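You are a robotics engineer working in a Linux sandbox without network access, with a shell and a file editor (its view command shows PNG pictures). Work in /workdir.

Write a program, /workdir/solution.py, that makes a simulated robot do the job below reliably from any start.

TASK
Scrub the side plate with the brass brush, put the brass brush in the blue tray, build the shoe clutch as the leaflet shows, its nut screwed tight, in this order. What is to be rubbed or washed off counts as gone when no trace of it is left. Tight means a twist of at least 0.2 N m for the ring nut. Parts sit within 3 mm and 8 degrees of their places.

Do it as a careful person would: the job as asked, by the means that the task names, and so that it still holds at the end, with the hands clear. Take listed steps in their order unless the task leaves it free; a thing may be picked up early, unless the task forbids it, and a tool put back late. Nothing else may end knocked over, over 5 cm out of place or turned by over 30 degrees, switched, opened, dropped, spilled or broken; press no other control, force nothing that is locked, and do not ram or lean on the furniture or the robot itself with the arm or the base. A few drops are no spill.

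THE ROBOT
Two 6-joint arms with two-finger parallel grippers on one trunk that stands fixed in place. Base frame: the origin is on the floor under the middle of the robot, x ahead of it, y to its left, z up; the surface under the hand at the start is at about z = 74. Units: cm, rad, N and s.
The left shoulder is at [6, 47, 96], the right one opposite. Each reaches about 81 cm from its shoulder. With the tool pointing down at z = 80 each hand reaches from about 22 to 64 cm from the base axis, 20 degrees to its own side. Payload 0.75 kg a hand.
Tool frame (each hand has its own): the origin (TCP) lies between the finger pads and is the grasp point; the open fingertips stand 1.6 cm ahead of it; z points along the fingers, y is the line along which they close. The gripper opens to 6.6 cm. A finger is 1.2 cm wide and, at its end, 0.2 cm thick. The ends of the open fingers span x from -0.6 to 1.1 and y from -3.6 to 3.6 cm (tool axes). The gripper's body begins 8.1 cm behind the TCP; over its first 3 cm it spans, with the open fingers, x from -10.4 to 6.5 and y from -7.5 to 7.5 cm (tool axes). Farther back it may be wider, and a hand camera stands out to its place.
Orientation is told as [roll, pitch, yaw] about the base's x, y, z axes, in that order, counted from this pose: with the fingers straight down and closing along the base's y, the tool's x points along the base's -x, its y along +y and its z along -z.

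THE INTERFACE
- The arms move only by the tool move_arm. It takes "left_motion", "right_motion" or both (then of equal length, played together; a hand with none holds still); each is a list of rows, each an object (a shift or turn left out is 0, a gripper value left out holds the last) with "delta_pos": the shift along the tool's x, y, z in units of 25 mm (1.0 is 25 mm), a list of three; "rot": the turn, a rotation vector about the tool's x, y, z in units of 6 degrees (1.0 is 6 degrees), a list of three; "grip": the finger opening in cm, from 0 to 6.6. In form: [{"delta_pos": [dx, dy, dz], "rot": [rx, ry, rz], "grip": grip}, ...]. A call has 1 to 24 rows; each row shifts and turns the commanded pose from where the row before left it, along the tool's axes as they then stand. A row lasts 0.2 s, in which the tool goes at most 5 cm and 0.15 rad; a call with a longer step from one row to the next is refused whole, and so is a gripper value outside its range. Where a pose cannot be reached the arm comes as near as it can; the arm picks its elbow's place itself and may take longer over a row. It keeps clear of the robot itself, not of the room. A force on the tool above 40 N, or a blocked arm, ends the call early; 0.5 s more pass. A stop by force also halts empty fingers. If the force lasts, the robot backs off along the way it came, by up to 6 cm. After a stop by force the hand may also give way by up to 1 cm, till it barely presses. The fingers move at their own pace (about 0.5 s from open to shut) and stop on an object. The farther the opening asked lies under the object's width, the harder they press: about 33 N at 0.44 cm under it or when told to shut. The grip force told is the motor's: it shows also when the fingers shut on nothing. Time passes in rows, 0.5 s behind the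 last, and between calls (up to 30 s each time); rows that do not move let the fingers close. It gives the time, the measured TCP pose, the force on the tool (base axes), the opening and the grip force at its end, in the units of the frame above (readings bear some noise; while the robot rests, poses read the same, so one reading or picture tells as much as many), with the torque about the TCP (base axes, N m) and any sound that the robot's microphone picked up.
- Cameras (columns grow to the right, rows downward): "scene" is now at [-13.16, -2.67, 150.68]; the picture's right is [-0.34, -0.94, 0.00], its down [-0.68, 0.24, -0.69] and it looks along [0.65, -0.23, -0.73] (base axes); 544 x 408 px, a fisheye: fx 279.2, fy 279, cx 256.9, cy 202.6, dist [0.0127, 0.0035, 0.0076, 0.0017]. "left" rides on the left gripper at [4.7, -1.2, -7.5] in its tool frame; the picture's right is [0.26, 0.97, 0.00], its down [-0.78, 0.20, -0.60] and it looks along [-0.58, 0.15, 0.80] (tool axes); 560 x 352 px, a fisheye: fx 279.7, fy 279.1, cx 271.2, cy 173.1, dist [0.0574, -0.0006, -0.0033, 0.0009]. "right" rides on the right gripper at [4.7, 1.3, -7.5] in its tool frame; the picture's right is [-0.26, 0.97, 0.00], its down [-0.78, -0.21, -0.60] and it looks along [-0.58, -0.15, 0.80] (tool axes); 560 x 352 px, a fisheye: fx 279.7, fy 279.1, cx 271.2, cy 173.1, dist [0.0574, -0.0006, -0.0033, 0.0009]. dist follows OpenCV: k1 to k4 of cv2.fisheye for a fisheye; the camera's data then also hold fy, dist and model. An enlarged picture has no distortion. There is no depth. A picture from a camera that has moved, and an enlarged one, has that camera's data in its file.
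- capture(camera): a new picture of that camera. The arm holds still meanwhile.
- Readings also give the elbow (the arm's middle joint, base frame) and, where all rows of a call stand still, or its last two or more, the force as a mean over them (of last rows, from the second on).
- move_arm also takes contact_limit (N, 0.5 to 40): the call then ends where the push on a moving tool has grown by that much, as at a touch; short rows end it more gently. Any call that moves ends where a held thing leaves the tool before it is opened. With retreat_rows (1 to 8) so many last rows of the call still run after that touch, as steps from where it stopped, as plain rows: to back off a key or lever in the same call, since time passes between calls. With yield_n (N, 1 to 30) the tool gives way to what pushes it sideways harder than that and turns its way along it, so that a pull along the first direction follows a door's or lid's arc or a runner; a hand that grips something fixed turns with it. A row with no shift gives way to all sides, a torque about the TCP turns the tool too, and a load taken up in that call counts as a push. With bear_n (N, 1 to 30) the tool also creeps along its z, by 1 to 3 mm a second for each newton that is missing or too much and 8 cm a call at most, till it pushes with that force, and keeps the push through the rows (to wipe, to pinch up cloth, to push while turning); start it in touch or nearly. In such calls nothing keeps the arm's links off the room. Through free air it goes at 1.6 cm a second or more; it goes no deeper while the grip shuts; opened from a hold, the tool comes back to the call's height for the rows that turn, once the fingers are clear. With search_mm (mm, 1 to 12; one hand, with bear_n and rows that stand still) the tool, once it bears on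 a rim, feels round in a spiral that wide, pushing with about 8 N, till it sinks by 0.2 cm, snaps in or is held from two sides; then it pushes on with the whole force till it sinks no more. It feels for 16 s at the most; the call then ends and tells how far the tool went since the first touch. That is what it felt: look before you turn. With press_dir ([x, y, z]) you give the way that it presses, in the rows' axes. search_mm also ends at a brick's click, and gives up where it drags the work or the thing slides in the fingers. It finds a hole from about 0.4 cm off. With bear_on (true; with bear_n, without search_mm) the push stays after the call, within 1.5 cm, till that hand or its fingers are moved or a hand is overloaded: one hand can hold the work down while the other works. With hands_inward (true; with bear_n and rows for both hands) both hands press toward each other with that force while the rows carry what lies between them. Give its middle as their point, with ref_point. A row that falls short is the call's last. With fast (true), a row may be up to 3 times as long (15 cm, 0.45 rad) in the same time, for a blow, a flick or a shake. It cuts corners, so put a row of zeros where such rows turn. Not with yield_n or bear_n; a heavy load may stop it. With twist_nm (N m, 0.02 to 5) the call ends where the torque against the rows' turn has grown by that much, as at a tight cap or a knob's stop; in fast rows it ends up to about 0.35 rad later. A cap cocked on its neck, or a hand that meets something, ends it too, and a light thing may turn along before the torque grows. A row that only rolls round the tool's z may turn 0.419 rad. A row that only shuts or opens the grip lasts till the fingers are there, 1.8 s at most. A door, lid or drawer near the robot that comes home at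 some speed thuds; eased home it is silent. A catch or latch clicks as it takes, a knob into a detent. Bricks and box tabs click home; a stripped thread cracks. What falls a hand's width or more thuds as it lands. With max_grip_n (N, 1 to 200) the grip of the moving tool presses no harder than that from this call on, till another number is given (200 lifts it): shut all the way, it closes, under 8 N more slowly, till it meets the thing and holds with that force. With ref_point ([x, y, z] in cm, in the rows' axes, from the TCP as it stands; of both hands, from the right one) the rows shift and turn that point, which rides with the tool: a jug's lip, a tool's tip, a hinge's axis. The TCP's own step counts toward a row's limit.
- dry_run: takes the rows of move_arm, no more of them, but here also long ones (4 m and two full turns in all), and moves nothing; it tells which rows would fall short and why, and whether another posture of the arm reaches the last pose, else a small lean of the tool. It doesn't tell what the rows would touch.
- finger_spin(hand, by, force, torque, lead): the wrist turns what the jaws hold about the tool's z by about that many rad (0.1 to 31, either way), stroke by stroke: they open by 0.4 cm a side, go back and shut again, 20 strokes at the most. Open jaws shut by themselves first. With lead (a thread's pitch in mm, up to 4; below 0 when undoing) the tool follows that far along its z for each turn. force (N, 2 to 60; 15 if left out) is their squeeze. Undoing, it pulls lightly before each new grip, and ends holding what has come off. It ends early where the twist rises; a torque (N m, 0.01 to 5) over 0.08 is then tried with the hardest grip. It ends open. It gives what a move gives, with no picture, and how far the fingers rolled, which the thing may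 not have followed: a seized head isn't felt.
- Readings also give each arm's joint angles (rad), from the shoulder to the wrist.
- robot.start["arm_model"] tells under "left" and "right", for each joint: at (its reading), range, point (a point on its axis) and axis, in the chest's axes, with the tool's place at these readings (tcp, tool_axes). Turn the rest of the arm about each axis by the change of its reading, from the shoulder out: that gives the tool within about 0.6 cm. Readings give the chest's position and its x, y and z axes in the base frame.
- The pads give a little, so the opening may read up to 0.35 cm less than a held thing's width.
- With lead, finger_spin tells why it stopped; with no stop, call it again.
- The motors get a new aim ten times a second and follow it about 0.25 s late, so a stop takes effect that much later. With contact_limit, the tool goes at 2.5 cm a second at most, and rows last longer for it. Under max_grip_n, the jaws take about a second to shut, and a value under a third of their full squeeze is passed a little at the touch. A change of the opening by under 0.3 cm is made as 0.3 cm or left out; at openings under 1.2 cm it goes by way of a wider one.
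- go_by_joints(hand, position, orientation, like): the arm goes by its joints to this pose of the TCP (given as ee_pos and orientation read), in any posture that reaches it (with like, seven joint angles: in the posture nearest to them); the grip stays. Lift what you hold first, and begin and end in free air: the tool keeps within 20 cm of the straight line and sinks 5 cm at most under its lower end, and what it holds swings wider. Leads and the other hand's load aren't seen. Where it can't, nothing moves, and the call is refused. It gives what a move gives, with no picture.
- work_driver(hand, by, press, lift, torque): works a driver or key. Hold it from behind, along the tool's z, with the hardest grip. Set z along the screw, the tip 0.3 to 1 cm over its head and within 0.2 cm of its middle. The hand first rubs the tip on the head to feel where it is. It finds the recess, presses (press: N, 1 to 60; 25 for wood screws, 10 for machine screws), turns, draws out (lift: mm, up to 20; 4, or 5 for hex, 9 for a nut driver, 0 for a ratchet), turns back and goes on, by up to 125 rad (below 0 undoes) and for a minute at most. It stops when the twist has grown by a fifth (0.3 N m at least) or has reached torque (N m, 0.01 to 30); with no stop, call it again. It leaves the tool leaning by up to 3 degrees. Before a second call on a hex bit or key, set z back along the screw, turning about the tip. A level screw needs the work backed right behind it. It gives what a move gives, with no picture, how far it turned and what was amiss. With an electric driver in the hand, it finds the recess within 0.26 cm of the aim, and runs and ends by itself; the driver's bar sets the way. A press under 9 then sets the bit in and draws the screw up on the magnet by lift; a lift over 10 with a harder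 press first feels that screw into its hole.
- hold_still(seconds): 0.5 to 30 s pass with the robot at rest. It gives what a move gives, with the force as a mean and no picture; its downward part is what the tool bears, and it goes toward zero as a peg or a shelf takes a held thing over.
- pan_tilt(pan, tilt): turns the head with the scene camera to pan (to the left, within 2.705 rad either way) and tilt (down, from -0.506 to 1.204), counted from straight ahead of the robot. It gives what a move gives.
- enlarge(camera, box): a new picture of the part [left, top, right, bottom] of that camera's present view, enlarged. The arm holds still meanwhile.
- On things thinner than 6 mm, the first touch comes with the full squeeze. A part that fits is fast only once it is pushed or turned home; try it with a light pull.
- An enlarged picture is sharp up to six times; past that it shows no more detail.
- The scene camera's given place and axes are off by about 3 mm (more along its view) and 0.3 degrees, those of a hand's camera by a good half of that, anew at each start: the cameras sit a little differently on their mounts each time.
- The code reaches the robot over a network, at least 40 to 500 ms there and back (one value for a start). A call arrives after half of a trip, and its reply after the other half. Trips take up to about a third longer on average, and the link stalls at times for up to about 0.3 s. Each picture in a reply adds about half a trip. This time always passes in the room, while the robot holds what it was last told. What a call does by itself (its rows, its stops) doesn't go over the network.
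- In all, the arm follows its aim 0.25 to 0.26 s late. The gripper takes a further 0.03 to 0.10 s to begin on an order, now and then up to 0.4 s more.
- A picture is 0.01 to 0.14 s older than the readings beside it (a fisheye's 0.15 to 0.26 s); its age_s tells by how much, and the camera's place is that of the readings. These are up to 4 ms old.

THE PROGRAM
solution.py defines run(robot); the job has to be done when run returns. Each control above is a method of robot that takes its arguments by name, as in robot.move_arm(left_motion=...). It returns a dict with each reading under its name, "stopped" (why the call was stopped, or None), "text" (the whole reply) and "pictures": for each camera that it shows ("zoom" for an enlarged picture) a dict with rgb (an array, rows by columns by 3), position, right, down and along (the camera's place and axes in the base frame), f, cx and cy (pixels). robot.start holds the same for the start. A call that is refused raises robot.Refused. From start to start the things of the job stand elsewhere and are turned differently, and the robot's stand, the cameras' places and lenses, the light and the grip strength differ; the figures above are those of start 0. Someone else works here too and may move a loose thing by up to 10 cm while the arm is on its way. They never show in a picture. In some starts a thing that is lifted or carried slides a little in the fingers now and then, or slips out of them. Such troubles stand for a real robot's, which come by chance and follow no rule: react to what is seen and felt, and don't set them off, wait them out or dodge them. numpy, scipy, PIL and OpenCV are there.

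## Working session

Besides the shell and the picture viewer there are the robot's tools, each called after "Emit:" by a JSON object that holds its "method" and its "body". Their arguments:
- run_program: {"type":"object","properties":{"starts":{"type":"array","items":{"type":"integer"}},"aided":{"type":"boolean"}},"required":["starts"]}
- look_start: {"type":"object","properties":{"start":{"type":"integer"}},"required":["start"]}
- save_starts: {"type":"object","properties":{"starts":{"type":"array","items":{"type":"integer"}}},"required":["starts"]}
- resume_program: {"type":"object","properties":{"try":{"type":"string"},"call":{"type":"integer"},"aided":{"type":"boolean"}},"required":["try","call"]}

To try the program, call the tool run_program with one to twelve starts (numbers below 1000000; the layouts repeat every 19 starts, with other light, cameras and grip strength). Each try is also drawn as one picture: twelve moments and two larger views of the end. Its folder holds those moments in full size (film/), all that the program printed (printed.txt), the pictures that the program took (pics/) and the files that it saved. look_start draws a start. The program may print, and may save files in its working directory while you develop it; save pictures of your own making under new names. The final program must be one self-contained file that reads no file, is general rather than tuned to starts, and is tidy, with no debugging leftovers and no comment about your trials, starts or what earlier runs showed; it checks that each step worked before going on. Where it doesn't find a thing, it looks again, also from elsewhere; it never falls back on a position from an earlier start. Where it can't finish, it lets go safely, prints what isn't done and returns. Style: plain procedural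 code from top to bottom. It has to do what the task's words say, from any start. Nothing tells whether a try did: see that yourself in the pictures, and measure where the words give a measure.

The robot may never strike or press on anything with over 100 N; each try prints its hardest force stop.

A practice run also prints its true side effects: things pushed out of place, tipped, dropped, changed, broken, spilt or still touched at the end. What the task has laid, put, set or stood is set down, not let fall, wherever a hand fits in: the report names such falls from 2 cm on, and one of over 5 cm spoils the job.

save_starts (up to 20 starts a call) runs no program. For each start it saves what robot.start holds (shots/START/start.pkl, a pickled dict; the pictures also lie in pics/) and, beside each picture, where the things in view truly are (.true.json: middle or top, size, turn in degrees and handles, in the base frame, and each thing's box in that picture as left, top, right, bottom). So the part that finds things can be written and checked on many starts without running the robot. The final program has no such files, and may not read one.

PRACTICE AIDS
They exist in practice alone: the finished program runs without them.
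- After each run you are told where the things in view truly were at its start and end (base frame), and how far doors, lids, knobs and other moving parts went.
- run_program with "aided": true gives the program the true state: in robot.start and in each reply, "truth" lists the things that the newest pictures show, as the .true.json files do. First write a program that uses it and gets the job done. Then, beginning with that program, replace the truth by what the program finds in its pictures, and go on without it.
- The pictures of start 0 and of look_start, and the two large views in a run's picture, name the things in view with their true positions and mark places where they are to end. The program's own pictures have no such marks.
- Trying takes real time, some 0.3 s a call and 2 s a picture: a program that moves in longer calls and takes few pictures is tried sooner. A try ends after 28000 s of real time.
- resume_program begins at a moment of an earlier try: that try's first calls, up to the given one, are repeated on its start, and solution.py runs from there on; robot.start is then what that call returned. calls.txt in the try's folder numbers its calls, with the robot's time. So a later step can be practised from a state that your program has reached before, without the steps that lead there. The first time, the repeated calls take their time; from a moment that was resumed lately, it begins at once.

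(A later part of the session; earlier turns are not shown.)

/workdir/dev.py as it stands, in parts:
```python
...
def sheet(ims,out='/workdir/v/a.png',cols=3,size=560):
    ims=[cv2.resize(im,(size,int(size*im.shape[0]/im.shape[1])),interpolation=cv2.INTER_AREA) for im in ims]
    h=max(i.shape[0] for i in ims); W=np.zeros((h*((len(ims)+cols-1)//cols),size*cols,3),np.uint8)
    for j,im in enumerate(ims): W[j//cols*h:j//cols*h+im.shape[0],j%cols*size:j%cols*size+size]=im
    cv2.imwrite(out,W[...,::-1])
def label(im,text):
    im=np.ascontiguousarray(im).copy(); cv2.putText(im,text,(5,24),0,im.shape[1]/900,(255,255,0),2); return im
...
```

```bash
cd /workdir; cat src/c_vision.py; cat dev.py; cat lib0.py; cat mont.py
```

```text
# ---------------------------------------------------------------- fitting shapes to pictures

def camera_pose(picture):
    return frame(picture["position"], np.c_[picture["right"], picture["down"], picture["along"]])


def seen_from(picture, pose):
    """The same picture with its camera put at another pose."""
    return dict(picture, position=pose[:3, 3], right=pose[:3, 0], down=pose[:3, 1], along=pose[:3, 2])


def project(picture, points):
    d = np.asarray(points, float) - picture["position"]
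    x, y, z = d @ picture["right"], d @ picture["down"], d @ picture["along"]
    if picture.get("model") == "fisheye":
        r = np.maximum(np.hypot(x, y), 1e-9)
        t = np.arctan2(r, z)
        scale = t * np.polyval(np.r_[picture["dist"][::-1], 1], t * t) / r
    else:
        scale = 1 / np.maximum(z, 0.5)
    return np.stack([picture["cx"] + picture["f"] * x * scale,
                     picture["cy"] + picture.get("fy", picture["f"]) * y * scale], -1)


def on_plane(picture, pixel, z):
    """The point at height z that a pixel of an enlarged picture shows."""
    ray = camera_pose(picture)[:3, :3] @ [pixel[0] - picture["cx"], pixel[1] - picture["cy"], picture["f"]]
    return picture["position"] + ray * (z - picture["position"][2]) / ray[2]


def sample(image, pixels):
    pixels = pixels.astype(np.float32)
    return cv2.remap(image, pixels[..., 0], pixels[..., 1], cv2.INTER_LINEAR, borderMode=cv2.BORDER_REPLICATE)


def smooth(picture, sigma=1.0):
    key = ("smooth", sigma)
    if key not in picture:
        picture[key] = cv2.GaussianBlur(16 * np.sqrt(picture["rgb"].astype(np.float32) + 4), (0, 0), sigma)
    return picture[key]


def edge_maps(picture, blur):
    """For eight directions, how clearly an edge runs near each pixel (0 to 1)."""
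    key = ("edges", blur)
    if key not in picture:
        image = smooth(picture, 1.2)
        gx, gy = cv2.Sobel(image, -1, 1, 0) / 8, cv2.Sobel(image, -1, 0, 1) / 8
        xx, xy, yy = (gx * gx).sum(2), (gx * gy).sum(2), (gy * gy).sum(2)
        maps = []
        for a in np.arange(8, dtype=np.float32) * np.float32(np.pi / 8):
            c, s = np.cos(a), np.sin(a)
            across = np.maximum(c * c * xx + 2 * c * s * xy + s * s * yy, 0)
            g = np.maximum(np.sqrt(across) - 1.5 * np.sqrt(np.maximum(xx + yy - across, 0)) - 0.4, 0)
            maps.append(cv2.GaussianBlur(g / (g + 2.5), (0, 0), blur))
        picture[key] = np.array(maps)
    return picture[key]


RAY_STEPS = np.r_[0.06, 0.11, 0.18, np.arange(0.28, 2, 0.15), np.arange(2.1, 11, 0.3)]


def in_sight(picture, points, things):
    """Which points the camera sees, past the things (shape, pose) and the picture's own mask."""
    pixels = project(picture, points)
    height, width = picture["rgb"].shape[:2]
    seen = (pixels > 3).all(1) & (pixels < [width - 4, height - 4]).all(1)
    if "mask" in picture:
        seen[seen] = picture["mask"][pixels[seen, 1].astype(int), pixels[seen, 0].astype(int)] == 0
    for thing, pose in things:
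        own, eye = apply(inverse(pose), points[seen]), apply(inverse(pose), picture["position"])
        rays = (eye - own) / norm(eye - own, axis=1)[:, None]
        path = (own[:, None] + RAY_STEPS[:, None] * rays[:, None]).astype(np.float32)
        seen[seen] = clearance(thing, path).min(1) > -0.015
    return seen


def visible_edges(picture, thing, pose, others=()):
    eye = apply(inverse(pose), picture["position"])
    edges = [thing["edges"]]
    for x, y, _, radius, _, _, bottom, top in thing["rods"]:
        facing = np.degrees(np.arctan2(eye[1] - y, eye[0] - x))
        spread = np.degrees(np.arccos(min(1, radius / np.hypot(eye[0] - x, eye[1] - y))))
        for foot in (polar(radius, facing + side * spread) + [x, y, 0] for side in (-1, 1)):
            edges.append(line(foot + bottom * UP, foot + top * UP))
    edges = np.vstack(edges)
    return edges[in_sight(picture, apply(pose, edges[:, :3]), [(thing, pose), *others])]


def edge_pixels(picture, edges, pose):
    """Where edge points fall in the picture, and the directions across them."""
    pixels = project(picture, apply(pose, edges[:, :3]))
    along = project(picture, apply(pose, edges[:, :3] + 0.01 * edges[:, 3:])) - pixels
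    return pixels, along[:, ::-1] * [-1, 1] / np.maximum(norm(along, axis=1), 1e-9)[:, None]


def best_shift(picture, thing, pose, edges, reach, stride):
    """Slide a pose across the view by up to reach pixels to where its edges match best."""
    maps = edge_maps(picture, max(1.0, 0.8 * stride))
    pixels, across = edge_pixels(picture, edges, pose)
    bins = np.round(np.arctan2(across[:, 1], across[:, 0]) * 8 / np.pi).astype(int) % 8
    steps = np.arange(-(reach // stride), reach // stride + 1).astype(int) * stride
    u = np.clip(np.round(pixels[:, :1]).astype(int) + steps, 0, maps.shape[2] - 1)
    v = np.clip(np.round(pixels[:, 1:]).astype(int) + steps, 0, maps.shape[1] - 1)
    votes = maps[bins[:, None, None], v[:, :, None], u[:, None, :]].mean(0)
    row, column = np.unravel_index(votes.argmax(), votes.shape)
    depth = (apply(pose, thing["middle"]) - picture["position"]) @ picture["along"]
    shift = (steps[column] * picture["right"] + steps[row] * picture["down"]) * depth / picture["f"]
    return votes.max(), shifted(pose, shift)


def nearest_edges(picture, pixels, across, reach):
    """For each point, how far across its edge the picture's edge lies, and how clear that is."""
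    offsets = np.arange(-reach - 1, reach + 1.01, 0.5)
    path = pixels[:, None] + offsets[:, None] * across[:, None]
    along = across[:, None, ::-1] * [-1, 1]
    profile = sum(sample(smooth(picture), path + k * along) for k in (-2, 0, 2)) / 3
    slope = norm(profile[:, 2:] - profile[:, :-2], axis=2)
    before, here, after, offsets = slope[:, :-2], slope[:, 1:-1], slope[:, 2:], offsets[2:-2]
    merit = here / (here + 5) * ((here >= after) & (here > before)) * np.exp(-(offsets / reach) ** 2)
    at = (np.arange(len(pixels)), merit.argmax(1))
    bend = np.minimum(before[at] - 2 * here[at] + after[at], -1e-6)
    offset = offsets[at[1]] + 0.25 * np.clip((before[at] - after[at]) / bend, -1, 1)
    return offset, here[at] ** 2 / (here[at] ** 2 + 9) * (merit[at] > 0)


def refine(picture, thing, pose, others=(), reaches=(8, 6, 4, 3, 2, 2), slack=(1.0, 0.1), edges=None):
    """Pull a pose onto the picture's edges; slack is how far (cm, rad) it is expected to be off.

    Gives the pose and the share of the visible edge points that lie on an edge of the picture."""
    prior, stiffness = pose, np.repeat(1 / np.array(slack, float), 3) ** 2
    for step, reach in enumerate(reaches):
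        if edges is None or step == len(reaches) // 2:
            edges = visible_edges(picture, thing, pose, others)
        if len(edges) < 20:
            return prior, 0.0
        pixels, across = edge_pixels(picture, edges, pose)
        offset, clear = nearest_edges(picture, pixels, across, reach)
        points, middle = apply(pose, edges[:, :3]), apply(pose, thing["middle"])
        pull = np.stack([((project(picture, points + 0.001 * axis) - pixels) * across).sum(1) / 0.001
                         for axis in np.eye(3)], 1)
        jacobian = np.c_[pull, np.cross(points - middle, pull)]
        drift = np.r_[middle - apply(prior, thing["middle"]), turn_vector(pose @ inverse(prior))]
        change = np.zeros(6)
        for width in reach * np.array([0.7, 0.4, 0.3, 0.25, 0.25]):
            weight = 0.3 * clear / (1 + ((offset - jacobian @ change) / width) ** 2) ** 2
            change = np.linalg.solve(jacobian.T @ (weight[:, None] * jacobian) + np.diag(stiffness),
                                     jacobian.T @ (weight * offset) - stiffness * drift)
        pose = shifted(turned_about(pose, middle, change[3:]), change[:3])
    return pose, float(np.mean(clear * np.exp(-((offset - jacobian @ change) / 1.2) ** 2)))


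def fit(picture, thing, guesses, reach, others=(), slack=(1.0, 0.1), keep=3):
    """The best fit of a shape near any of the guessed poses, up to reach cm across the view."""
    scale = picture["f"] / norm(apply(guesses[0], thing["middle"]) - picture["position"])
    stride = int(np.clip(reach * scale / 12, 2, 5))
    rough = []
    for guess in guesses:
        edges = visible_edges(picture, dict(thing, edges=thing["edges"][::2]), guess, others)
        if len(edges) >= 20:
            rough.append(best_shift(picture, thing, guess, edges, reach * scale, stride))
    rough.sort(key=lambda found: -found[0])
    fine = [refine(picture, thing, pose, others, (3 * stride, 2 * stride, 6, 4, 3, 2, 2), slack)
            for _, pose in rough[:keep]]
    return max(fine, key=lambda found: found[1], default=(guesses[0], 0.0))


import glob,pickle,sys,time
for f in sorted(glob.glob('/workdir/src/[a-y]_*.py')): exec(compile(open(f).read(),f,'exec'))
def overlay(pic,items,k=1.5,others=()):
    im=cv2.resize(np.ascontiguousarray(pic['rgb']),None,fx=k,fy=k,interpolation=cv2.INTER_CUBIC)
    for j,(thing,pose) in enumerate(items):
        E=visible_edges(pic,thing,pose,[x for i,x in enumerate(items) if i!=j]+list(others))
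        for u in project(pic,apply(pose,E[:,:3])): cv2.circle(im,(int((u[0]+.5)*k*8-4),int((u[1]+.5)*k*8-4)),8,[(0,255,0),(255,255,0),(0,255,255),(255,0,255)][j%4],-1,cv2.LINE_AA,3)
    return im
def sheet(ims,out='/workdir/v/a.png',cols=3,size=560):
    ims=[cv2.resize(im,(size,int(size*im.shape[0]/im.shape[1])),interpolation=cv2.INTER_AREA) for im in ims]
    h=max(i.shape[0] for i in ims); W=np.zeros((h*((len(ims)+cols-1)//cols),size*cols,3),np.uint8)
    for j,im in enumerate(ims): W[j//cols*h:j//cols*h+im.shape[0],j%cols*size:j%cols*size+size]=im
    cv2.imwrite(out,W[...,::-1])
def label(im,text):
    im=np.ascontiguousarray(im).copy(); cv2.putText(im,text,(5,24),0,im.shape[1]/900,(255,255,0),2); return im
def rpose(r,h): return frame(r[h+'_ee_pos'],Rotation.from_euler('xyz',r[h+'_orientation']).as_matrix()@TOOL_DOWN)
np.set_printoptions(precision=2,suppress=True,linewidth=160)
import numpy as np, pickle, time
from scipy.spatial.transform import Rotation as Rot
R0=np.diag([-1.,1,-1])
def rmat(o): return Rot.from_euler('xyz',o).as_matrix()@R0
def pose(r,h): return np.array(r[h+'_ee_pos'],float), rmat(r[h+'_orientation'])
def down(yaw=0,pitch=0,roll=0): return Rot.from_euler('xyz',[roll,pitch,yaw]).as_matrix()@R0
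def rows_to(p,R,p1,R1,grip=None,step=4.0,ang=0.13,n=None):
    rv=Rot.from_matrix(R.T@R1).as_rotvec()
    if n is None: n=int(max(1,np.ceil(np.linalg.norm(p1-p)/step),np.ceil(np.linalg.norm(rv)/ang)))
    rows=[]
    for i in range(n):
        Ri=R@Rot.from_rotvec(rv*i/n).as_matrix()
        row={'delta_pos':(Ri.T@(p1-p)/n/2.5).tolist(),'rot':(rv/n/np.radians(6)).tolist()}
        if grip is not None: row['grip']=grip
        rows.append(row)
    return rows
def project(pic,P):
    d=np.asarray(P,float)-pic['position']
    x,y,z=d@pic['right'],d@pic['down'],d@pic['along']
    if pic.get('model')=='fisheye':
        r=np.hypot(x,y); th=np.arctan2(r,z); k=pic['dist']
        td=th*(1+k[0]*th**2+k[1]*th**4+k[2]*th**6+k[3]*th**8)
        s=td/np.maximum(r,1e-9)
        return np.stack([pic['cx']+pic['f']*x*s,pic['cy']+pic['fy']*y*s],-1)
    return np.stack([pic['cx']+pic['f']*x/z,pic['cy']+pic['f']*y/z],-1)
def Rz(a): return Rot.from_rotvec([0,0,a]).as_matrix()
def Ry(a): return Rot.from_rotvec([0,a,0]).as_matrix()
def Rx(a): return Rot.from_rotvec([a,0,0]).as_matrix()
SH={'left':np.array([6,47,96.]),'right':np.array([6,-47,96.])}
def ik(h,p,R):
    d=p-20*R[:,2]-SH[h]; L=np.linalg.norm(d); a=np.arctan2(d[1],d[0])
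    c=(L*L-30.594**2-900)/(2*30.594*30)
    bend=np.arccos(np.clip(c,-1,1))
    up=np.arctan2(np.hypot(d[0],d[1]),d[2])-np.arctan2(30*np.sin(bend),30.594+30*np.cos(bend))
    M=(Rz(a)@Ry(up+bend)).T@R
    q5=np.arctan2(M[1,2],M[0,2]); q6=np.arccos(np.clip(M[2,2],-1,1)); q7=np.arctan2(M[2,1],-M[2,0])
    return L,np.array([a,up-0.1974,bend+0.1974,q5,q6,q7])
def ok(h,p,R):
    L,q=ik(h,p,R)
    return L<59.8 and q[4]<2.15 and abs(q[5])<3.0 and abs(q[3])<2.5 and q[1]<1.2
CAMP={'left':np.array([4.7,-1.2,-7.5]),'right':np.array([4.7,1.3,-7.5])}
def view_pose(h,tgt,dist,yaw,pitch):
    R=Rz(np.radians(yaw))@Ry(-np.radians(pitch))@R0
    u=-CAMP[h]/np.linalg.norm(CAMP[h])
    return np.array(tgt)-R@(CAMP[h]+u*dist),R
class Bot:
    def __init__(s,robot):
        s.robot=robot; s.r=robot.start; s.cmd={h:pose(s.r,h) for h in SH}; s.log=[]
        s.cam={}
        for h in SH:
            pic=s.r['pictures'].get(h) or robot.capture(camera=h)['pictures'][h]; p,R=pose(s.r,h)
            s.cam[h]=dict(pic); s.cam[h].update(position=R.T@(pic['position']-p),right=R.T@pic['right'],down=R.T@pic['down'],along=R.T@pic['along'])
    def go(s,h,p1,R1=None,grip=None,n=None,step=3.0,**k):
        p,R=s.cmd[h]; p1=np.array(p1,float); R1=R if R1 is None else R1
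        rows=rows_to(p,R,p1,R1,grip,n=n,step=step)
        for i in range(0,len(rows),24):
            s.r=s.robot.move_arm(**{h+'_motion':rows[i:i+24]},**k)
            if 'out of reach' in s.r['text'] or s.r['stopped']:
                print('!!',[l for l in s.r['text'].split('\n') if 'reach' in l],s.r['stopped']); s.cmd[h]=pose(s.r,h); return s.r
        s.cmd[h]=(p1,R1)
        return s.r
    def handpic(s,h):
        p,R=pose(s.r,h); c=dict(s.cam[h]); c.update(position=p+R@c['position'],right=R@c['right'],down=R@c['down'],along=R@c['along']); return c
    def zoom(s,cam,P,rad,tag,base=None):
        c=base or s.handpic(cam); u,v=project(c,P); w=max(47,rad/np.linalg.norm(np.array(P)-c['position'])*c['f'])
        H,W=c['rgb'].shape[:2]; w=min(w,H/2-1); u=np.clip(u,w,W-w); v=np.clip(v,w,H-w)
        r=s.robot.enlarge(camera=cam,box=[int(u-w),int(v-w),int(u+w),int(v+w)])
        s.log.append(dict(tag=tag,cam=cam,pic=r['pictures']['zoom'],r={k:v for k,v in s.r.items() if k!='pictures'},cmd=dict(s.cmd),truth=r.get('truth')))
        return r['pictures']['zoom']
    def save(s): pickle.dump(s.log,open('log.pkl','wb'))
import sys,glob
from PIL import Image, ImageDraw
def mont(fs,out,cols=3,size=None):
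    ims=[Image.open(f).convert('RGB') for f in fs]
    if size: ims=[im.resize((size,int(size*im.height/im.width)),Image.LANCZOS) for im in ims]
    w=max(i.width for i in ims);h=max(i.height for i in ims)
    W=Image.new('RGB',(w*cols,h*((len(ims)+cols-1)//cols)))
    for j,(im,f) in enumerate(zip(ims,fs)):
        ImageDraw.Draw(im).text((3,3),f.split('/')[-1],fill=(255,255,0))
        W.paste(im,((j%cols)*w,(j//cols)*h))
    W.save(out)
if __name__=='__main__':
    out=sys.argv[1]; cols=int(sys.argv[2]); size=int(sys.argv[3])
    mont(sys.argv[4:],out,cols,size or None)
```

View /workdir/start0/pics/000_scene.png

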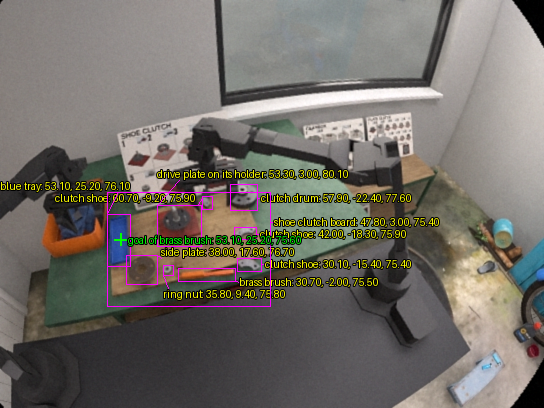

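```bash
cd /workdir; cat > t.py <<'E'
from dev import *
L=pickle.load(open('runs/004_start3/log.pkl','rb'))
for i,e in enumerate(L): print(i,e['tag'],e['cam'],e['pic']['rgb'].shape,round(e['pic']['f']),e['pic']['position'])
ims=[label(e['pic']['rgb'],f"{i} {e['tag']}") for i,e in enumerate(L) if 'brush' in e['tag'] or 'plate' in e['tag']]
sheet(ims,cols=4,size=480)
import json
for i in range(19):
    T=json.load(open(f'shots/{i}/pics/000_scene.true.json'))['things']
    print(i,[ (t['centre'],t['size'],t['yaw'],t.get('tilt')) for t in T if 'brush' in t['name'] and 'goal' not in t['name']])
E
python3 t.py; cat geo.py | head -80
```

```text
0 holder scene (544, 544, 3) 2029 [-12.88   0.39 150.4 ]
1 shoe scene (544, 544, 3) 2029 [-12.88   0.39 150.4 ]
2 drum scene (544, 544, 3) 2029 [-12.88   0.39 150.4 ]
3 nut scene (544, 544, 3) 2029 [-12.88   0.39 150.4 ]
4 plate scene (544, 544, 3) 2029 [-12.88   0.39 150.4 ]
5 brush scene (544, 544, 3) 2029 [-12.88   0.39 150.4 ]
6 holder left (560, 560, 3) 630 [42.83  5.46 97.03]
7 holder left (560, 560, 3) 594 [50.55 18.33 95.67]
8 holder left (560, 560, 3) 620 [40.33 17.1  91.49]
9 holder left (560, 560, 3) 631 [34.92  5.33 87.87]
10 holder left (560, 560, 3) 632 [50.41 26.27 87.83]
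11 plate left (560, 560, 3) 788 [28.73 19.95 92.33]
12 plate left (560, 560, 3) 793 [35.42 26.33 94.4 ]
13 plate left (560, 560, 3) 728 [26.8  32.1  85.32]
14 plate left (560, 560, 3) 783 [33.04 14.46 92.16]
15 brush left (560, 560, 3) 563 [26.09  3.24 95.65]
16 brush left (560, 560, 3) 572 [36.95  3.19 99.02]
17 brush left (560, 560, 3) 550 [17.79  2.94 85.87]
18 brush left (560, 560, 3) 522 [34.67 16.89 94.09]
19 shoe right (560, 560, 3) 1008 [39.93 -3.48 88.97]
20 shoe right (560, 560, 3) 935 [ 45.35 -13.57  87.49]
21 shoe right (560, 560, 3) 981 [ 36.89 -13.47  82.25]
22 shoe right (560, 560, 3) 1005 [48.48 -9.48 90.64]
23 drum right (560, 560, 3) 745 [ 54.13 -27.79  93.9 ]
24 drum right (560, 560, 3) 745 [ 46.67 -15.19  93.67]
25 drum right (560, 560, 3) 747 [ 42.27 -27.88  84.74]
26 nut right (560, 560, 3) 1626 [ 45.44 -12.58  83.61]
27 nut right (560, 560, 3) 1624 [ 48.7  -10.03  84.78]
0 [([30.7, -2.0, 75.5], [17.0, 1.6, 3.2], -101.0, 1)]
1 [([37.3, 1.4, 76.9], [17.0, 1.6, 3.2], -26.0, 23)]
2 [([29.9, -2.7, 75.5], [17.0, 1.6, 3.2], -60.0, 101)]
3 [([37.3, 6.0, 76.8], [17.0, 1.6, 3.2], -90.0, 0)]
4 [([37.9, -20.2, 75.5], [17.0, 1.6, 3.2], -85.0, 1)]
5 [([32.3, -4.0, 76.8], [17.0, 1.6, 3.2], -90.0, 0)]
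6 [([39.8, -6.2, 76.8], [17.0, 1.6, 3.2], -131.0, 0)]
7 [([37.3, -9.0, 76.8], [17.0, 1.6, 3.2], -90.0, 0)]
8 [([34.7, -4.3, 76.1], [17.0, 1.6, 3.2], 45.0, 14)]
9 [([62.8, -8.7, 76.3], [17.0, 1.6, 3.2], -88.0, 6)]
10 [([40.6, -0.1, 76.3], [17.0, 1.6, 3.2], 85.0, 6)]
11 [([35.9, 2.5, 76.0], [17.0, 1.6, 3.2], 19.0, 90)]
12 [([39.0, -2.5, 76.0], [17.0, 1.6, 3.2], -106.0, 90)]
13 [([34.0, 3.3, 76.8], [17.0, 1.6, 3.2], -122.0, 0)]
14 [([36.6, -9.5, 76.3], [17.0, 1.6, 3.2], -53.0, 6)]
15 [([41.5, 7.8, 76.8], [17.0, 1.6, 3.2], -90.0, 0)]
16 [([37.3, 1.0, 76.8], [17.0, 1.6, 3.2], -90.0, 0)]
17 [([43.2, -1.4, 76.8], [17.0, 1.6, 3.2], -45.0, 0)]
18 [([37.7, -3.9, 75.9], [17.0, 1.6, 3.2], -52.0, 12)]
# offline: multi-view measurement of part dimensions
from lib0 import *
import cv2
from scipy.optimize import least_squares
def circ(x,y,r,z,a0=0,a1=360,n=48):
    a=np.radians(a0+(a1-a0)*(np.arange(n)+.5)/n)
    return np.c_[x+r*np.cos(a),y+r*np.sin(a),np.full(n,z),-np.sin(a),np.cos(a),np.zeros(n)]
def line(p,q,n=20):
    p,q=np.array(p,float),np.array(q,float); t=(np.arange(n)+.5)/n
    return np.c_[p+t[:,None]*(q-p),np.tile((q-p)/np.linalg.norm(q-p),(n,1))]
def sil(x,y,r,z0,z1,eye,n=10):
    d=np.hypot(eye[0]-x,eye[1]-y); a=np.arctan2(eye[1]-y,eye[0]-x); w=np.arccos(min(1,r/d))
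    return np.vstack([line([x+r*np.cos(b),y+r*np.sin(b),z0],[x+r*np.cos(b),y+r*np.sin(b),z1],n) for b in (a-w,a+w)])
def incyl(P,x,y,r,z0,z1): return ((P[...,0]-x)**2+(P[...,1]-y)**2<(r-.02)**2)&(P[...,2]>z0+.01)&(P[...,2]<z1-.01)
def inbox(P,lo,hi): return np.all((P>np.array(lo)+.02)&(P<np.array(hi)-.02),-1)
def visible(E,eye,solid):
    d=eye-E[:,:3]; d/=np.linalg.norm(d,axis=1)[:,None]
    t=np.r_[0.06,0.1,0.15,np.arange(0.2,12,0.12)]
    return ~solid(E[:,None,:3]+t[None,:,None]*d[:,None]).any(1)
def prep(pic,s=1.0):
    im=np.sqrt(pic['rgb'].astype(np.float32)+4)*16
    return cv2.GaussianBlur(im,(0,0),s)
def match(im,u,n,rng):
    s=np.arange(-rng-1,rng+1.01,0.5); t=np.c_[-n[:,1],n[:,0]]
    prof=0
    for k in (-2,0,2):
        q=(u[:,None]+s[None,:,None]*n[:,None]+k*t[:,None]).astype(np.float32)
        prof=prof+cv2.remap(im,q[...,0],q[...,1],cv2.INTER_LINEAR,borderMode=cv2.BORDER_REPLICATE)/3
    g=np.linalg.norm(prof[:,2:]-prof[:,:-2],axis=2); s=s[1:-1]
    pk=(g[:,1:-1]>=g[:,2:])&(g[:,1:-1]>g[:,:-2])
    sc=g[:,1:-1]/(g[:,1:-1]+6)*pk*np.exp(-s[1:-1]**2/(2*(rng*.7)**2))
    j=sc.argmax(1)+1; i=np.arange(len(u)); a,b,c=g[i,j-1],g[i,j],g[i,j+1]
    off=s[j]+0.25*np.clip((a-c)/np.minimum(a-2*b+c,-1e-6),-1,1)
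    return off,(b**2/(b**2+25))*(sc.max(1)>0)
def campic(pic,x,c):
    Q=Rot.from_rotvec(x[3:]).as_matrix(); p=dict(pic)
    p.update(position=c+Q@(pic['position']-c)+x[:3],right=Q@pic['right'],down=Q@pic['down'],along=Q@pic['along']); return p
def draw(pic,E,col=(0,255,0),k=2):
    im=cv2.resize(pic['rgb'],None,fx=k,fy=k,interpolation=cv2.INTER_CUBIC)
    for u in project(pic,E[:,:3]): cv2.circle(im,(int((u[0]+.5)*k*8-4),int((u[1]+.5)*k*8-4)),8,col,-1,cv2.LINE_AA,3)
    return im
def coarse(pic,E,rng=70):
    im=prep(pic,2.0); gx=cv2.Sobel(im,-1,1,0)/8; gy=cv2.Sobel(im,-1,0,1)/8
    u=project(pic,E[:,:3]); t=project(pic,E[:,:3]+.01*E[:,3:])-u; ang=np.arctan2(t[:,0],-t[:,1])
    H,W=im.shape[:2]; maps=[]
    for b in range(8):
        c,s=np.cos(b*np.pi/8),np.sin(b*np.pi/8)
        g=np.maximum(np.linalg.norm(c*gx+s*gy,axis=2)-np.linalg.norm(c*gy-s*gx,axis=2),0)
        maps.append(np.pad(g/(g+2),2*rng))
    acc=np.zeros((2*rng+1,2*rng+1),np.float32)
    for (x,y),a in zip(np.round(u).astype(int),ang):
        if -rng<=x<W+rng and -rng<=y<H+rng: acc+=maps[int(round(a*8/np.pi))%8][y+rng:y+3*rng+1,x+rng:x+3*rng+1]
    j=np.unravel_index(acc.argmax(),acc.shape); return np.array([j[1]-rng,j[0]-rng]),acc.max()/len(u)
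def solve(pics,model,par,free,T,tag,rngs=(14,10,7,5,4,3,3,2,2),init=None):
    # T: (origin, R) of the part in the base frame
    o,R=T; P=[]
    for pic in pics:
        p=dict(pic); p.update(position=R.T@(pic['position']-o),right=R.T@pic['right'],down=R.T@pic['down'],along=R.T@pic['along']); P.append(p)
    X=np.zeros((len(P),6)); c=np.zeros(3)
    for i,p in enumerate(P):
        if init is not None: X[i]=init[i]; continue
        best=None
        for roll in np.radians([-4,-2,0,2,4]):
          for dz in (-0.04,0,0.04):
            v=-p['position']; x=np.r_[v*dz,v/np.linalg.norm(v)*roll]; q=campic(p,x,c)
            E,solid=model(par,q['position']); E=E[visible(E,q['position'],solid)]
            sh,sc=coarse(q,E)
            if best is None or sc>best[0]:
                x[:3]-=(sh[0]*q['right']+sh[1]*q['down'])*(-q['position']@q['along'])/q['f']; best=(sc,x)
        X[i]=best[1]
    ims=[prep(p) for p in P]; par=dict(par)
    for it,rng in enumerate(rngs):
        M=[]
        for p,x,im in zip(P,X,ims):
            q=campic(p,x,c); E,solid=model(par,q['position']); v=visible(E,q['position'],solid)
            u=project(q,E[:,:3]); t=project(q,E[:,:3]+.01*E[:,3:])-u; n=np.c_[-t[:,1],t[:,0]]/np.linalg.norm(t,axis=1)[:,None]
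            v&=(u>3).all(1)&(u<im.shape[0]-3).all(1)
            off,w=match(im,u,n,rng); M.append((u+off[:,None]*n,n,np.sqrt(w*v)))
        fr=free if it>0 or init is not None else []
        def res(z):
```

View /workdir/v/a.png

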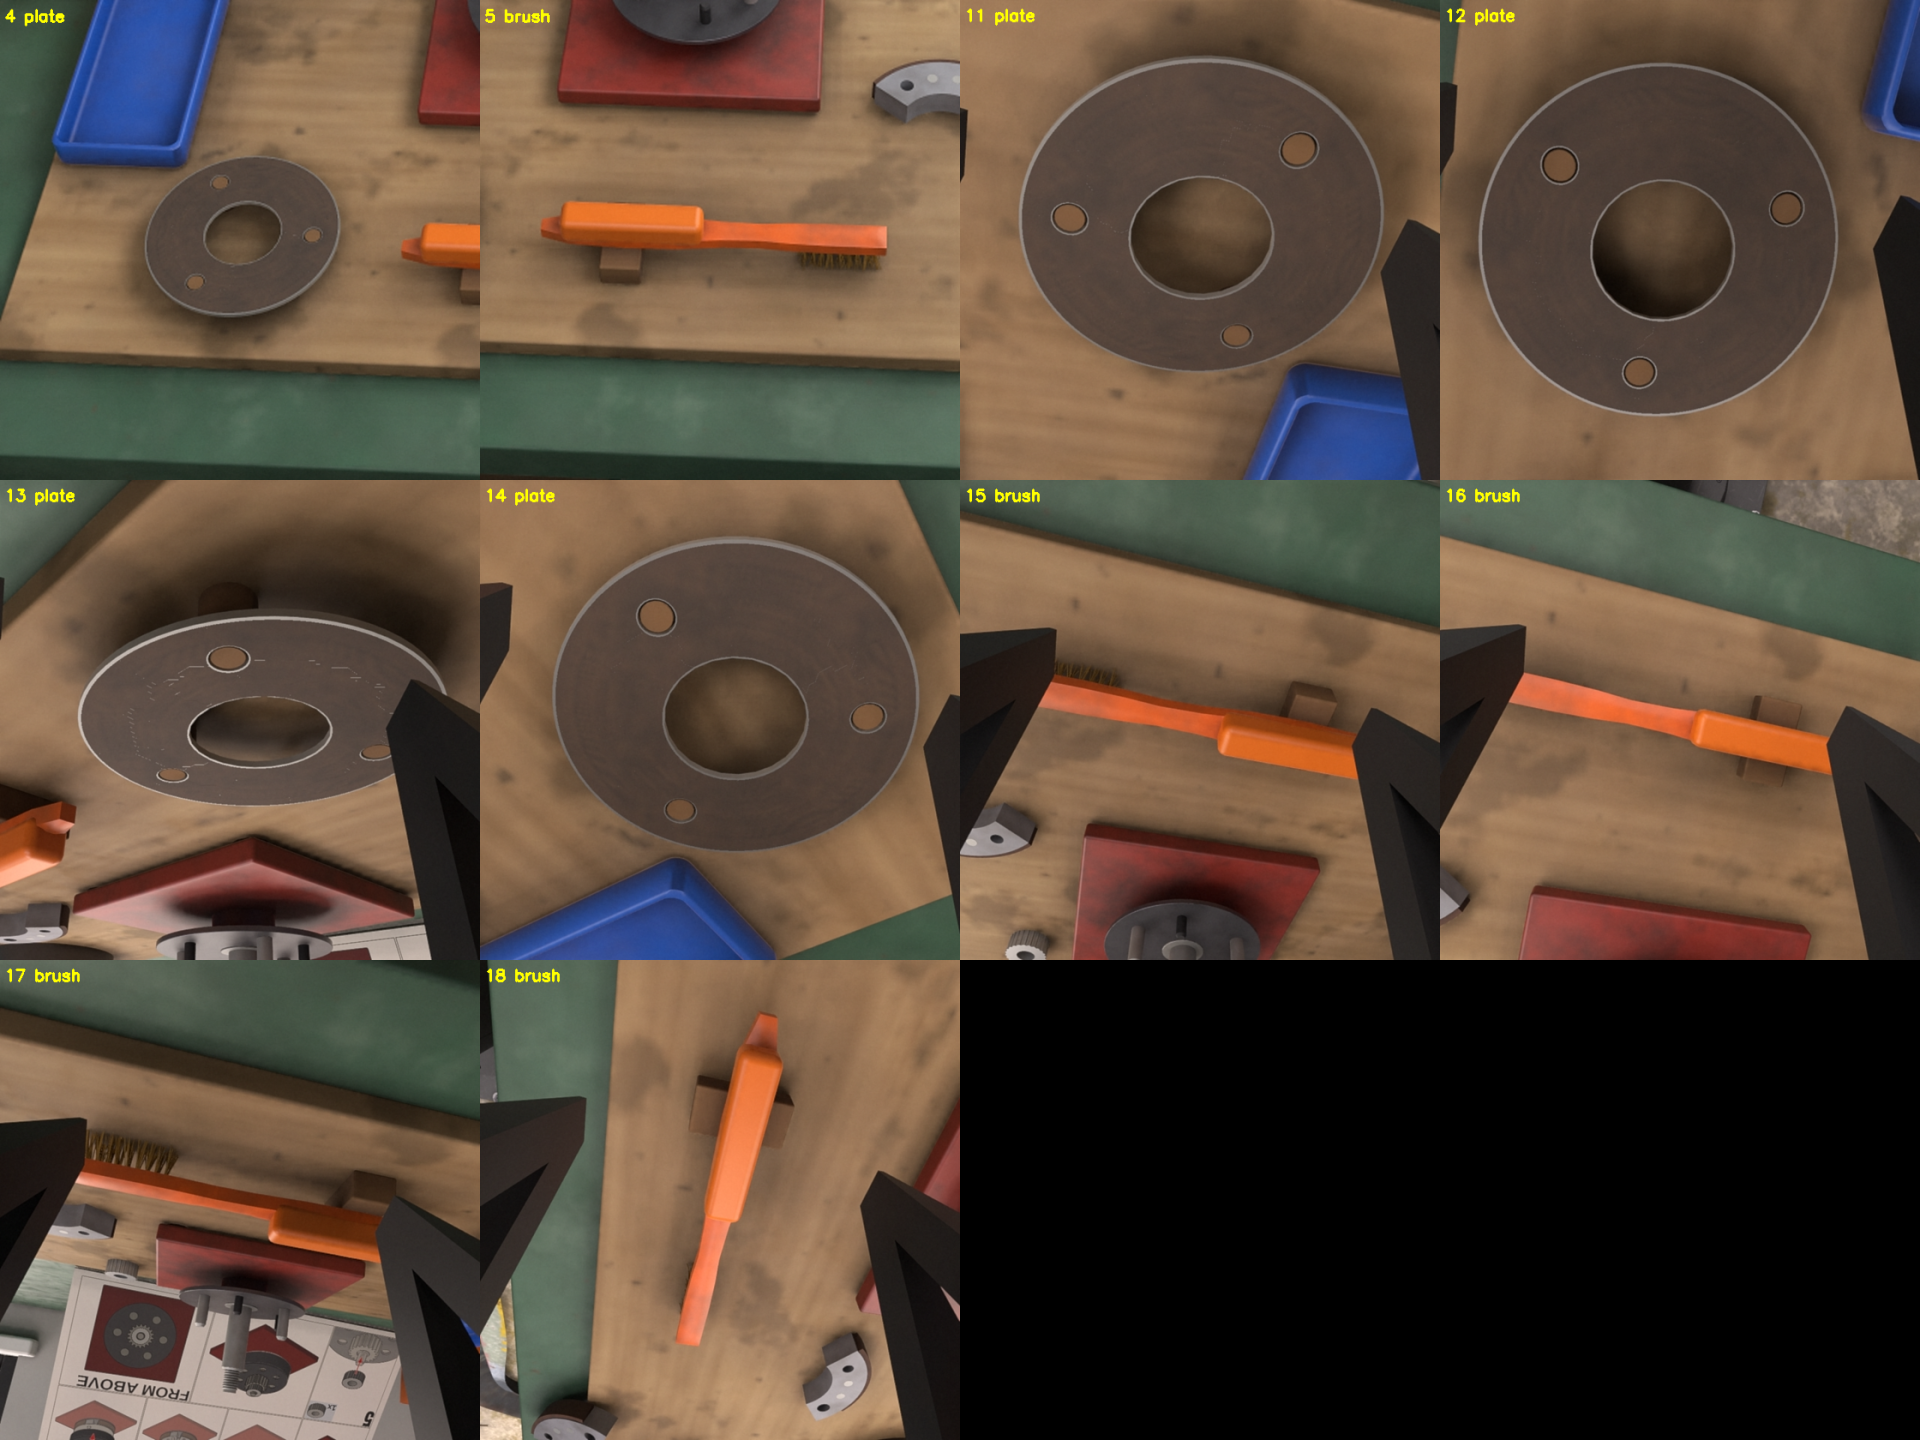

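```bash
cd /workdir; sed -n 80,140p geo.py; cat g_rest.py | head -70; cat > t.py <<'E'
from dev import *
L=pickle.load(open('runs/004_start3/log.pkl','rb'))
ims=[]
for i,box in ((5,(50,200,490,340)),(15,(60,170,480,370)),(17,(80,170,480,370))):
    im=L[i]['pic']['rgb'][box[1]:box[3],box[0]:box[2]]
    ims.append(cv2.resize(im,None,fx=4,fy=4,interpolation=cv2.INTER_CUBIC))
im=np.rot90(L[18]['pic']['rgb'][40:470,200:380]); ims.append(cv2.resize(np.ascontiguousarray(im),None,fx=4,fy=4,interpolation=cv2.INTER_CUBIC))
sheet(ims,cols=2,size=950)
print([t for t in L[5]['truth'] if 'brush' in t['name'] or 'tray' in t['name']])
E
python3 t.py
```

```text
        def res(z):
            pr=dict(par); pr.update(zip(fr,z[X.size:])); out=[]
            for p,x,(m,n,w) in zip(P,z[:X.size].reshape(-1,6),M):
                q=campic(p,x,c); E,_=model(pr,q['position']); out.append((((project(q,E[:,:3])-m)*n).sum(1)*w))
            return np.concatenate(out+[(z[X.size:]-[par[k] for k in fr])*0.3])
        s=least_squares(res,np.r_[X.ravel(),[par[k] for k in fr]],loss='cauchy',f_scale=rng/4,max_nfev=8)
        X=s.x[:X.size].reshape(-1,6); par.update(zip(fr,s.x[X.size:]))
    print({k:round(float(v),3) for k,v in par.items()},'med',np.median(np.abs(s.fun[s.fun!=0])))
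    out=[]
    for p,x in zip(P,X):
        q=campic(p,x,c); E,solid=model(par,q['position']); out.append(draw(q,E[visible(E,q['position'],solid)])[:1088,:1088])
    for i,o_ in enumerate(out): cv2.imwrite(f'v/{tag}{i}.png',o_[...,::-1])
    res=[]
    for p,x in zip(P,X):
        q=campic(p,x,c); res.append((o+R@q['position'],R@np.c_[q['right'],q['down'],q['along']]))
    return par,X,res
def report(logs,res):
    for l,(pos,Rc) in zip(logs,res):
        pic=l['pic']; R0c=np.c_[pic['right'],pic['down'],pic['along']]; E=Rc@R0c.T
        if l['cam']=='scene': print('scene',(pos-pic['position']).round(2),np.degrees(Rot.from_matrix(E).as_rotvec()).round(2)); continue
        p,R=pose(l['r'],l['cam']); tp=pos+E@(p-pic['position']); rv=Rot.from_matrix(E).as_rotvec(); pc,Rcmd=l['cmd'][l['cam']]
        print(l['cam'],'tcp err',(tp-p).round(2),'rot',np.degrees(rv).round(1),'| tool: ',(R.T@(tp-p)).round(2),np.degrees(R.T@rv).round(1),'| read-cmd',(p-pc).round(2),np.degrees(Rot.from_matrix(R@Rcmd.T).as_rotvec()).round(1),'q',np.round(ik(l['cam'],p,R)[1],1))
from geo import *
import sys
L=pickle.load(open('runs/004_start3/log.pkl','rb'))
def pol(r,a): return r*np.cos(np.radians(a)),r*np.sin(np.radians(a))
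def plate(p,eye):
    g=type('g',(),p)
    E=[circ(0,0,g.ro,.2,n=90),circ(0,0,g.ri,.2,n=50)]+[circ(*pol(g.R,g.a+120*k),g.rh,.2,n=20) for k in range(3)]
    return np.vstack(E),lambda P:incyl(P,0,0,g.ro,0,.2)
def shoe(p,eye):
    g=type('g',(),p); E=[]; H=1.5
    for z in (0,H):
        E+=[circ(0,0,g.ri,z,g.a0,g.a1,30),line([*pol(g.ri,g.a0),z],[*pol(g.ro,g.a0),z],12),line([*pol(g.ri,g.a1),z],[*pol(g.ro,g.a1),z],12)]
    E+=[circ(0,0,g.ro,H,g.a0,g.a1,50),circ(0,0,g.rl,g.zl,g.l0,g.l1,40),circ(g.R1,0,g.r1,H,n=24),circ(*pol(g.R2,g.b),g.r2,H,n=20),circ(*pol(g.R3,g.c1),g.r3,H,n=12),circ(*pol(g.R3,g.c2),g.r3,H,n=12)]
    for r in (g.ri,g.ro):
        for a in (g.a0,g.a1): E.append(line([*pol(r,a),0],[*pol(r,a),H],8))
    E+=[line([*pol(g.ro,g.l0),g.zl],[*pol(g.rl,g.l0),g.zl],3),line([*pol(g.ro,g.l1),g.zl],[*pol(g.rl,g.l1),g.zl],3)]
    def solid(P):
        r=np.hypot(P[...,0],P[...,1]); a=np.degrees(np.arctan2(P[...,1],P[...,0]))
        return (r>g.ri+.01)&(r<g.ro-.01)&(a>g.a0+.2)&(a<g.a1-.2)&(P[...,2]>.01)&(P[...,2]<H-.01)
    return np.vstack(E),solid
def drum(p,eye):
    g=type('g',(),p)
    E=[circ(0,0,5.4,g.z1,n=90),circ(0,0,5.4,0,n=90),circ(0,0,g.rb,4.8,n=30),sil(0,0,5.4,0,g.z1,eye),sil(0,0,g.rg,g.z1,4.8,eye)]+[circ(*pol(g.R,g.a+60*k),g.rh,g.z1,n=16) for k in range(6)]
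    return np.vstack(E),lambda P:incyl(P,0,0,5.4,0,g.z1)|incyl(P,0,0,g.rg,0,4.8)
def nut(p,eye):
    g=type('g',(),p)
    E=[circ(0,0,g.ro,1.2,n=90),circ(0,0,g.ro,0,n=90),circ(0,0,g.rb,1.2,n=40),sil(0,0,g.ro,0,1.2,eye)]
    return np.vstack(E),lambda P:incyl(P,0,0,g.ro,0,1.2)
def run(tag,model,par,fix,o,yaw,**k):
    logs=[l for l in L if l['tag']==tag]
    par,X,res=solve([l['pic'] for l in logs],model,par,[k for k in par if k not in fix],(np.array(o),Rz(np.radians(yaw))),tag[0],**k); report(logs,res)
for w in sys.argv[1:]:
    if w=='plate': run('plate',plate,dict(ro=4.8,ri=1.9,R=3.5,a=0,rh=.45),('ro','a'),[38,22.6,76.6],-90,rngs=(14,10,7,5,3,2))
    if w=='shoe':
        c=Rz(np.radians(-38))@[2.4,1.8,0]
        run('shoe',shoe,dict(ri=2.44,ro=4.6,rl=4.82,zl=1.45,a0=-15,a1=90,l0=10,l1=88,R1=3.5,r1=.424,R2=3.5,b=72,r2=.33,R3=3.6,c1=26,c2=47,r3=.27),('R1',),[47.6-c[0],-5.6-c[1],75.2],-38,rngs=(10,6,5,4,3,2,2))
    if w=='drum': run('drum',drum,dict(z1=2.8,rb=.88,rg=1.95,R=3.6,a=22,rh=.6),('a',),[56.6,-17.8,75.2],160+90,rngs=(20,14,10,7,5,3,2))
    if w=='nut': run('nut',nut,dict(ro=1.38,rb=.6),(),[59.7,-2.2,75.2],0,rngs=(20,14,10,7,5,3))Traceback (most recent call last):
  File "/workdir/t.py", line 9, in <module>
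    print([t for t in L[5]['truth'] if 'brush' in t['name'] or 'tray' in t['name']])
                      ~~~~^^^^^^^^^
KeyError: 'truth'
```

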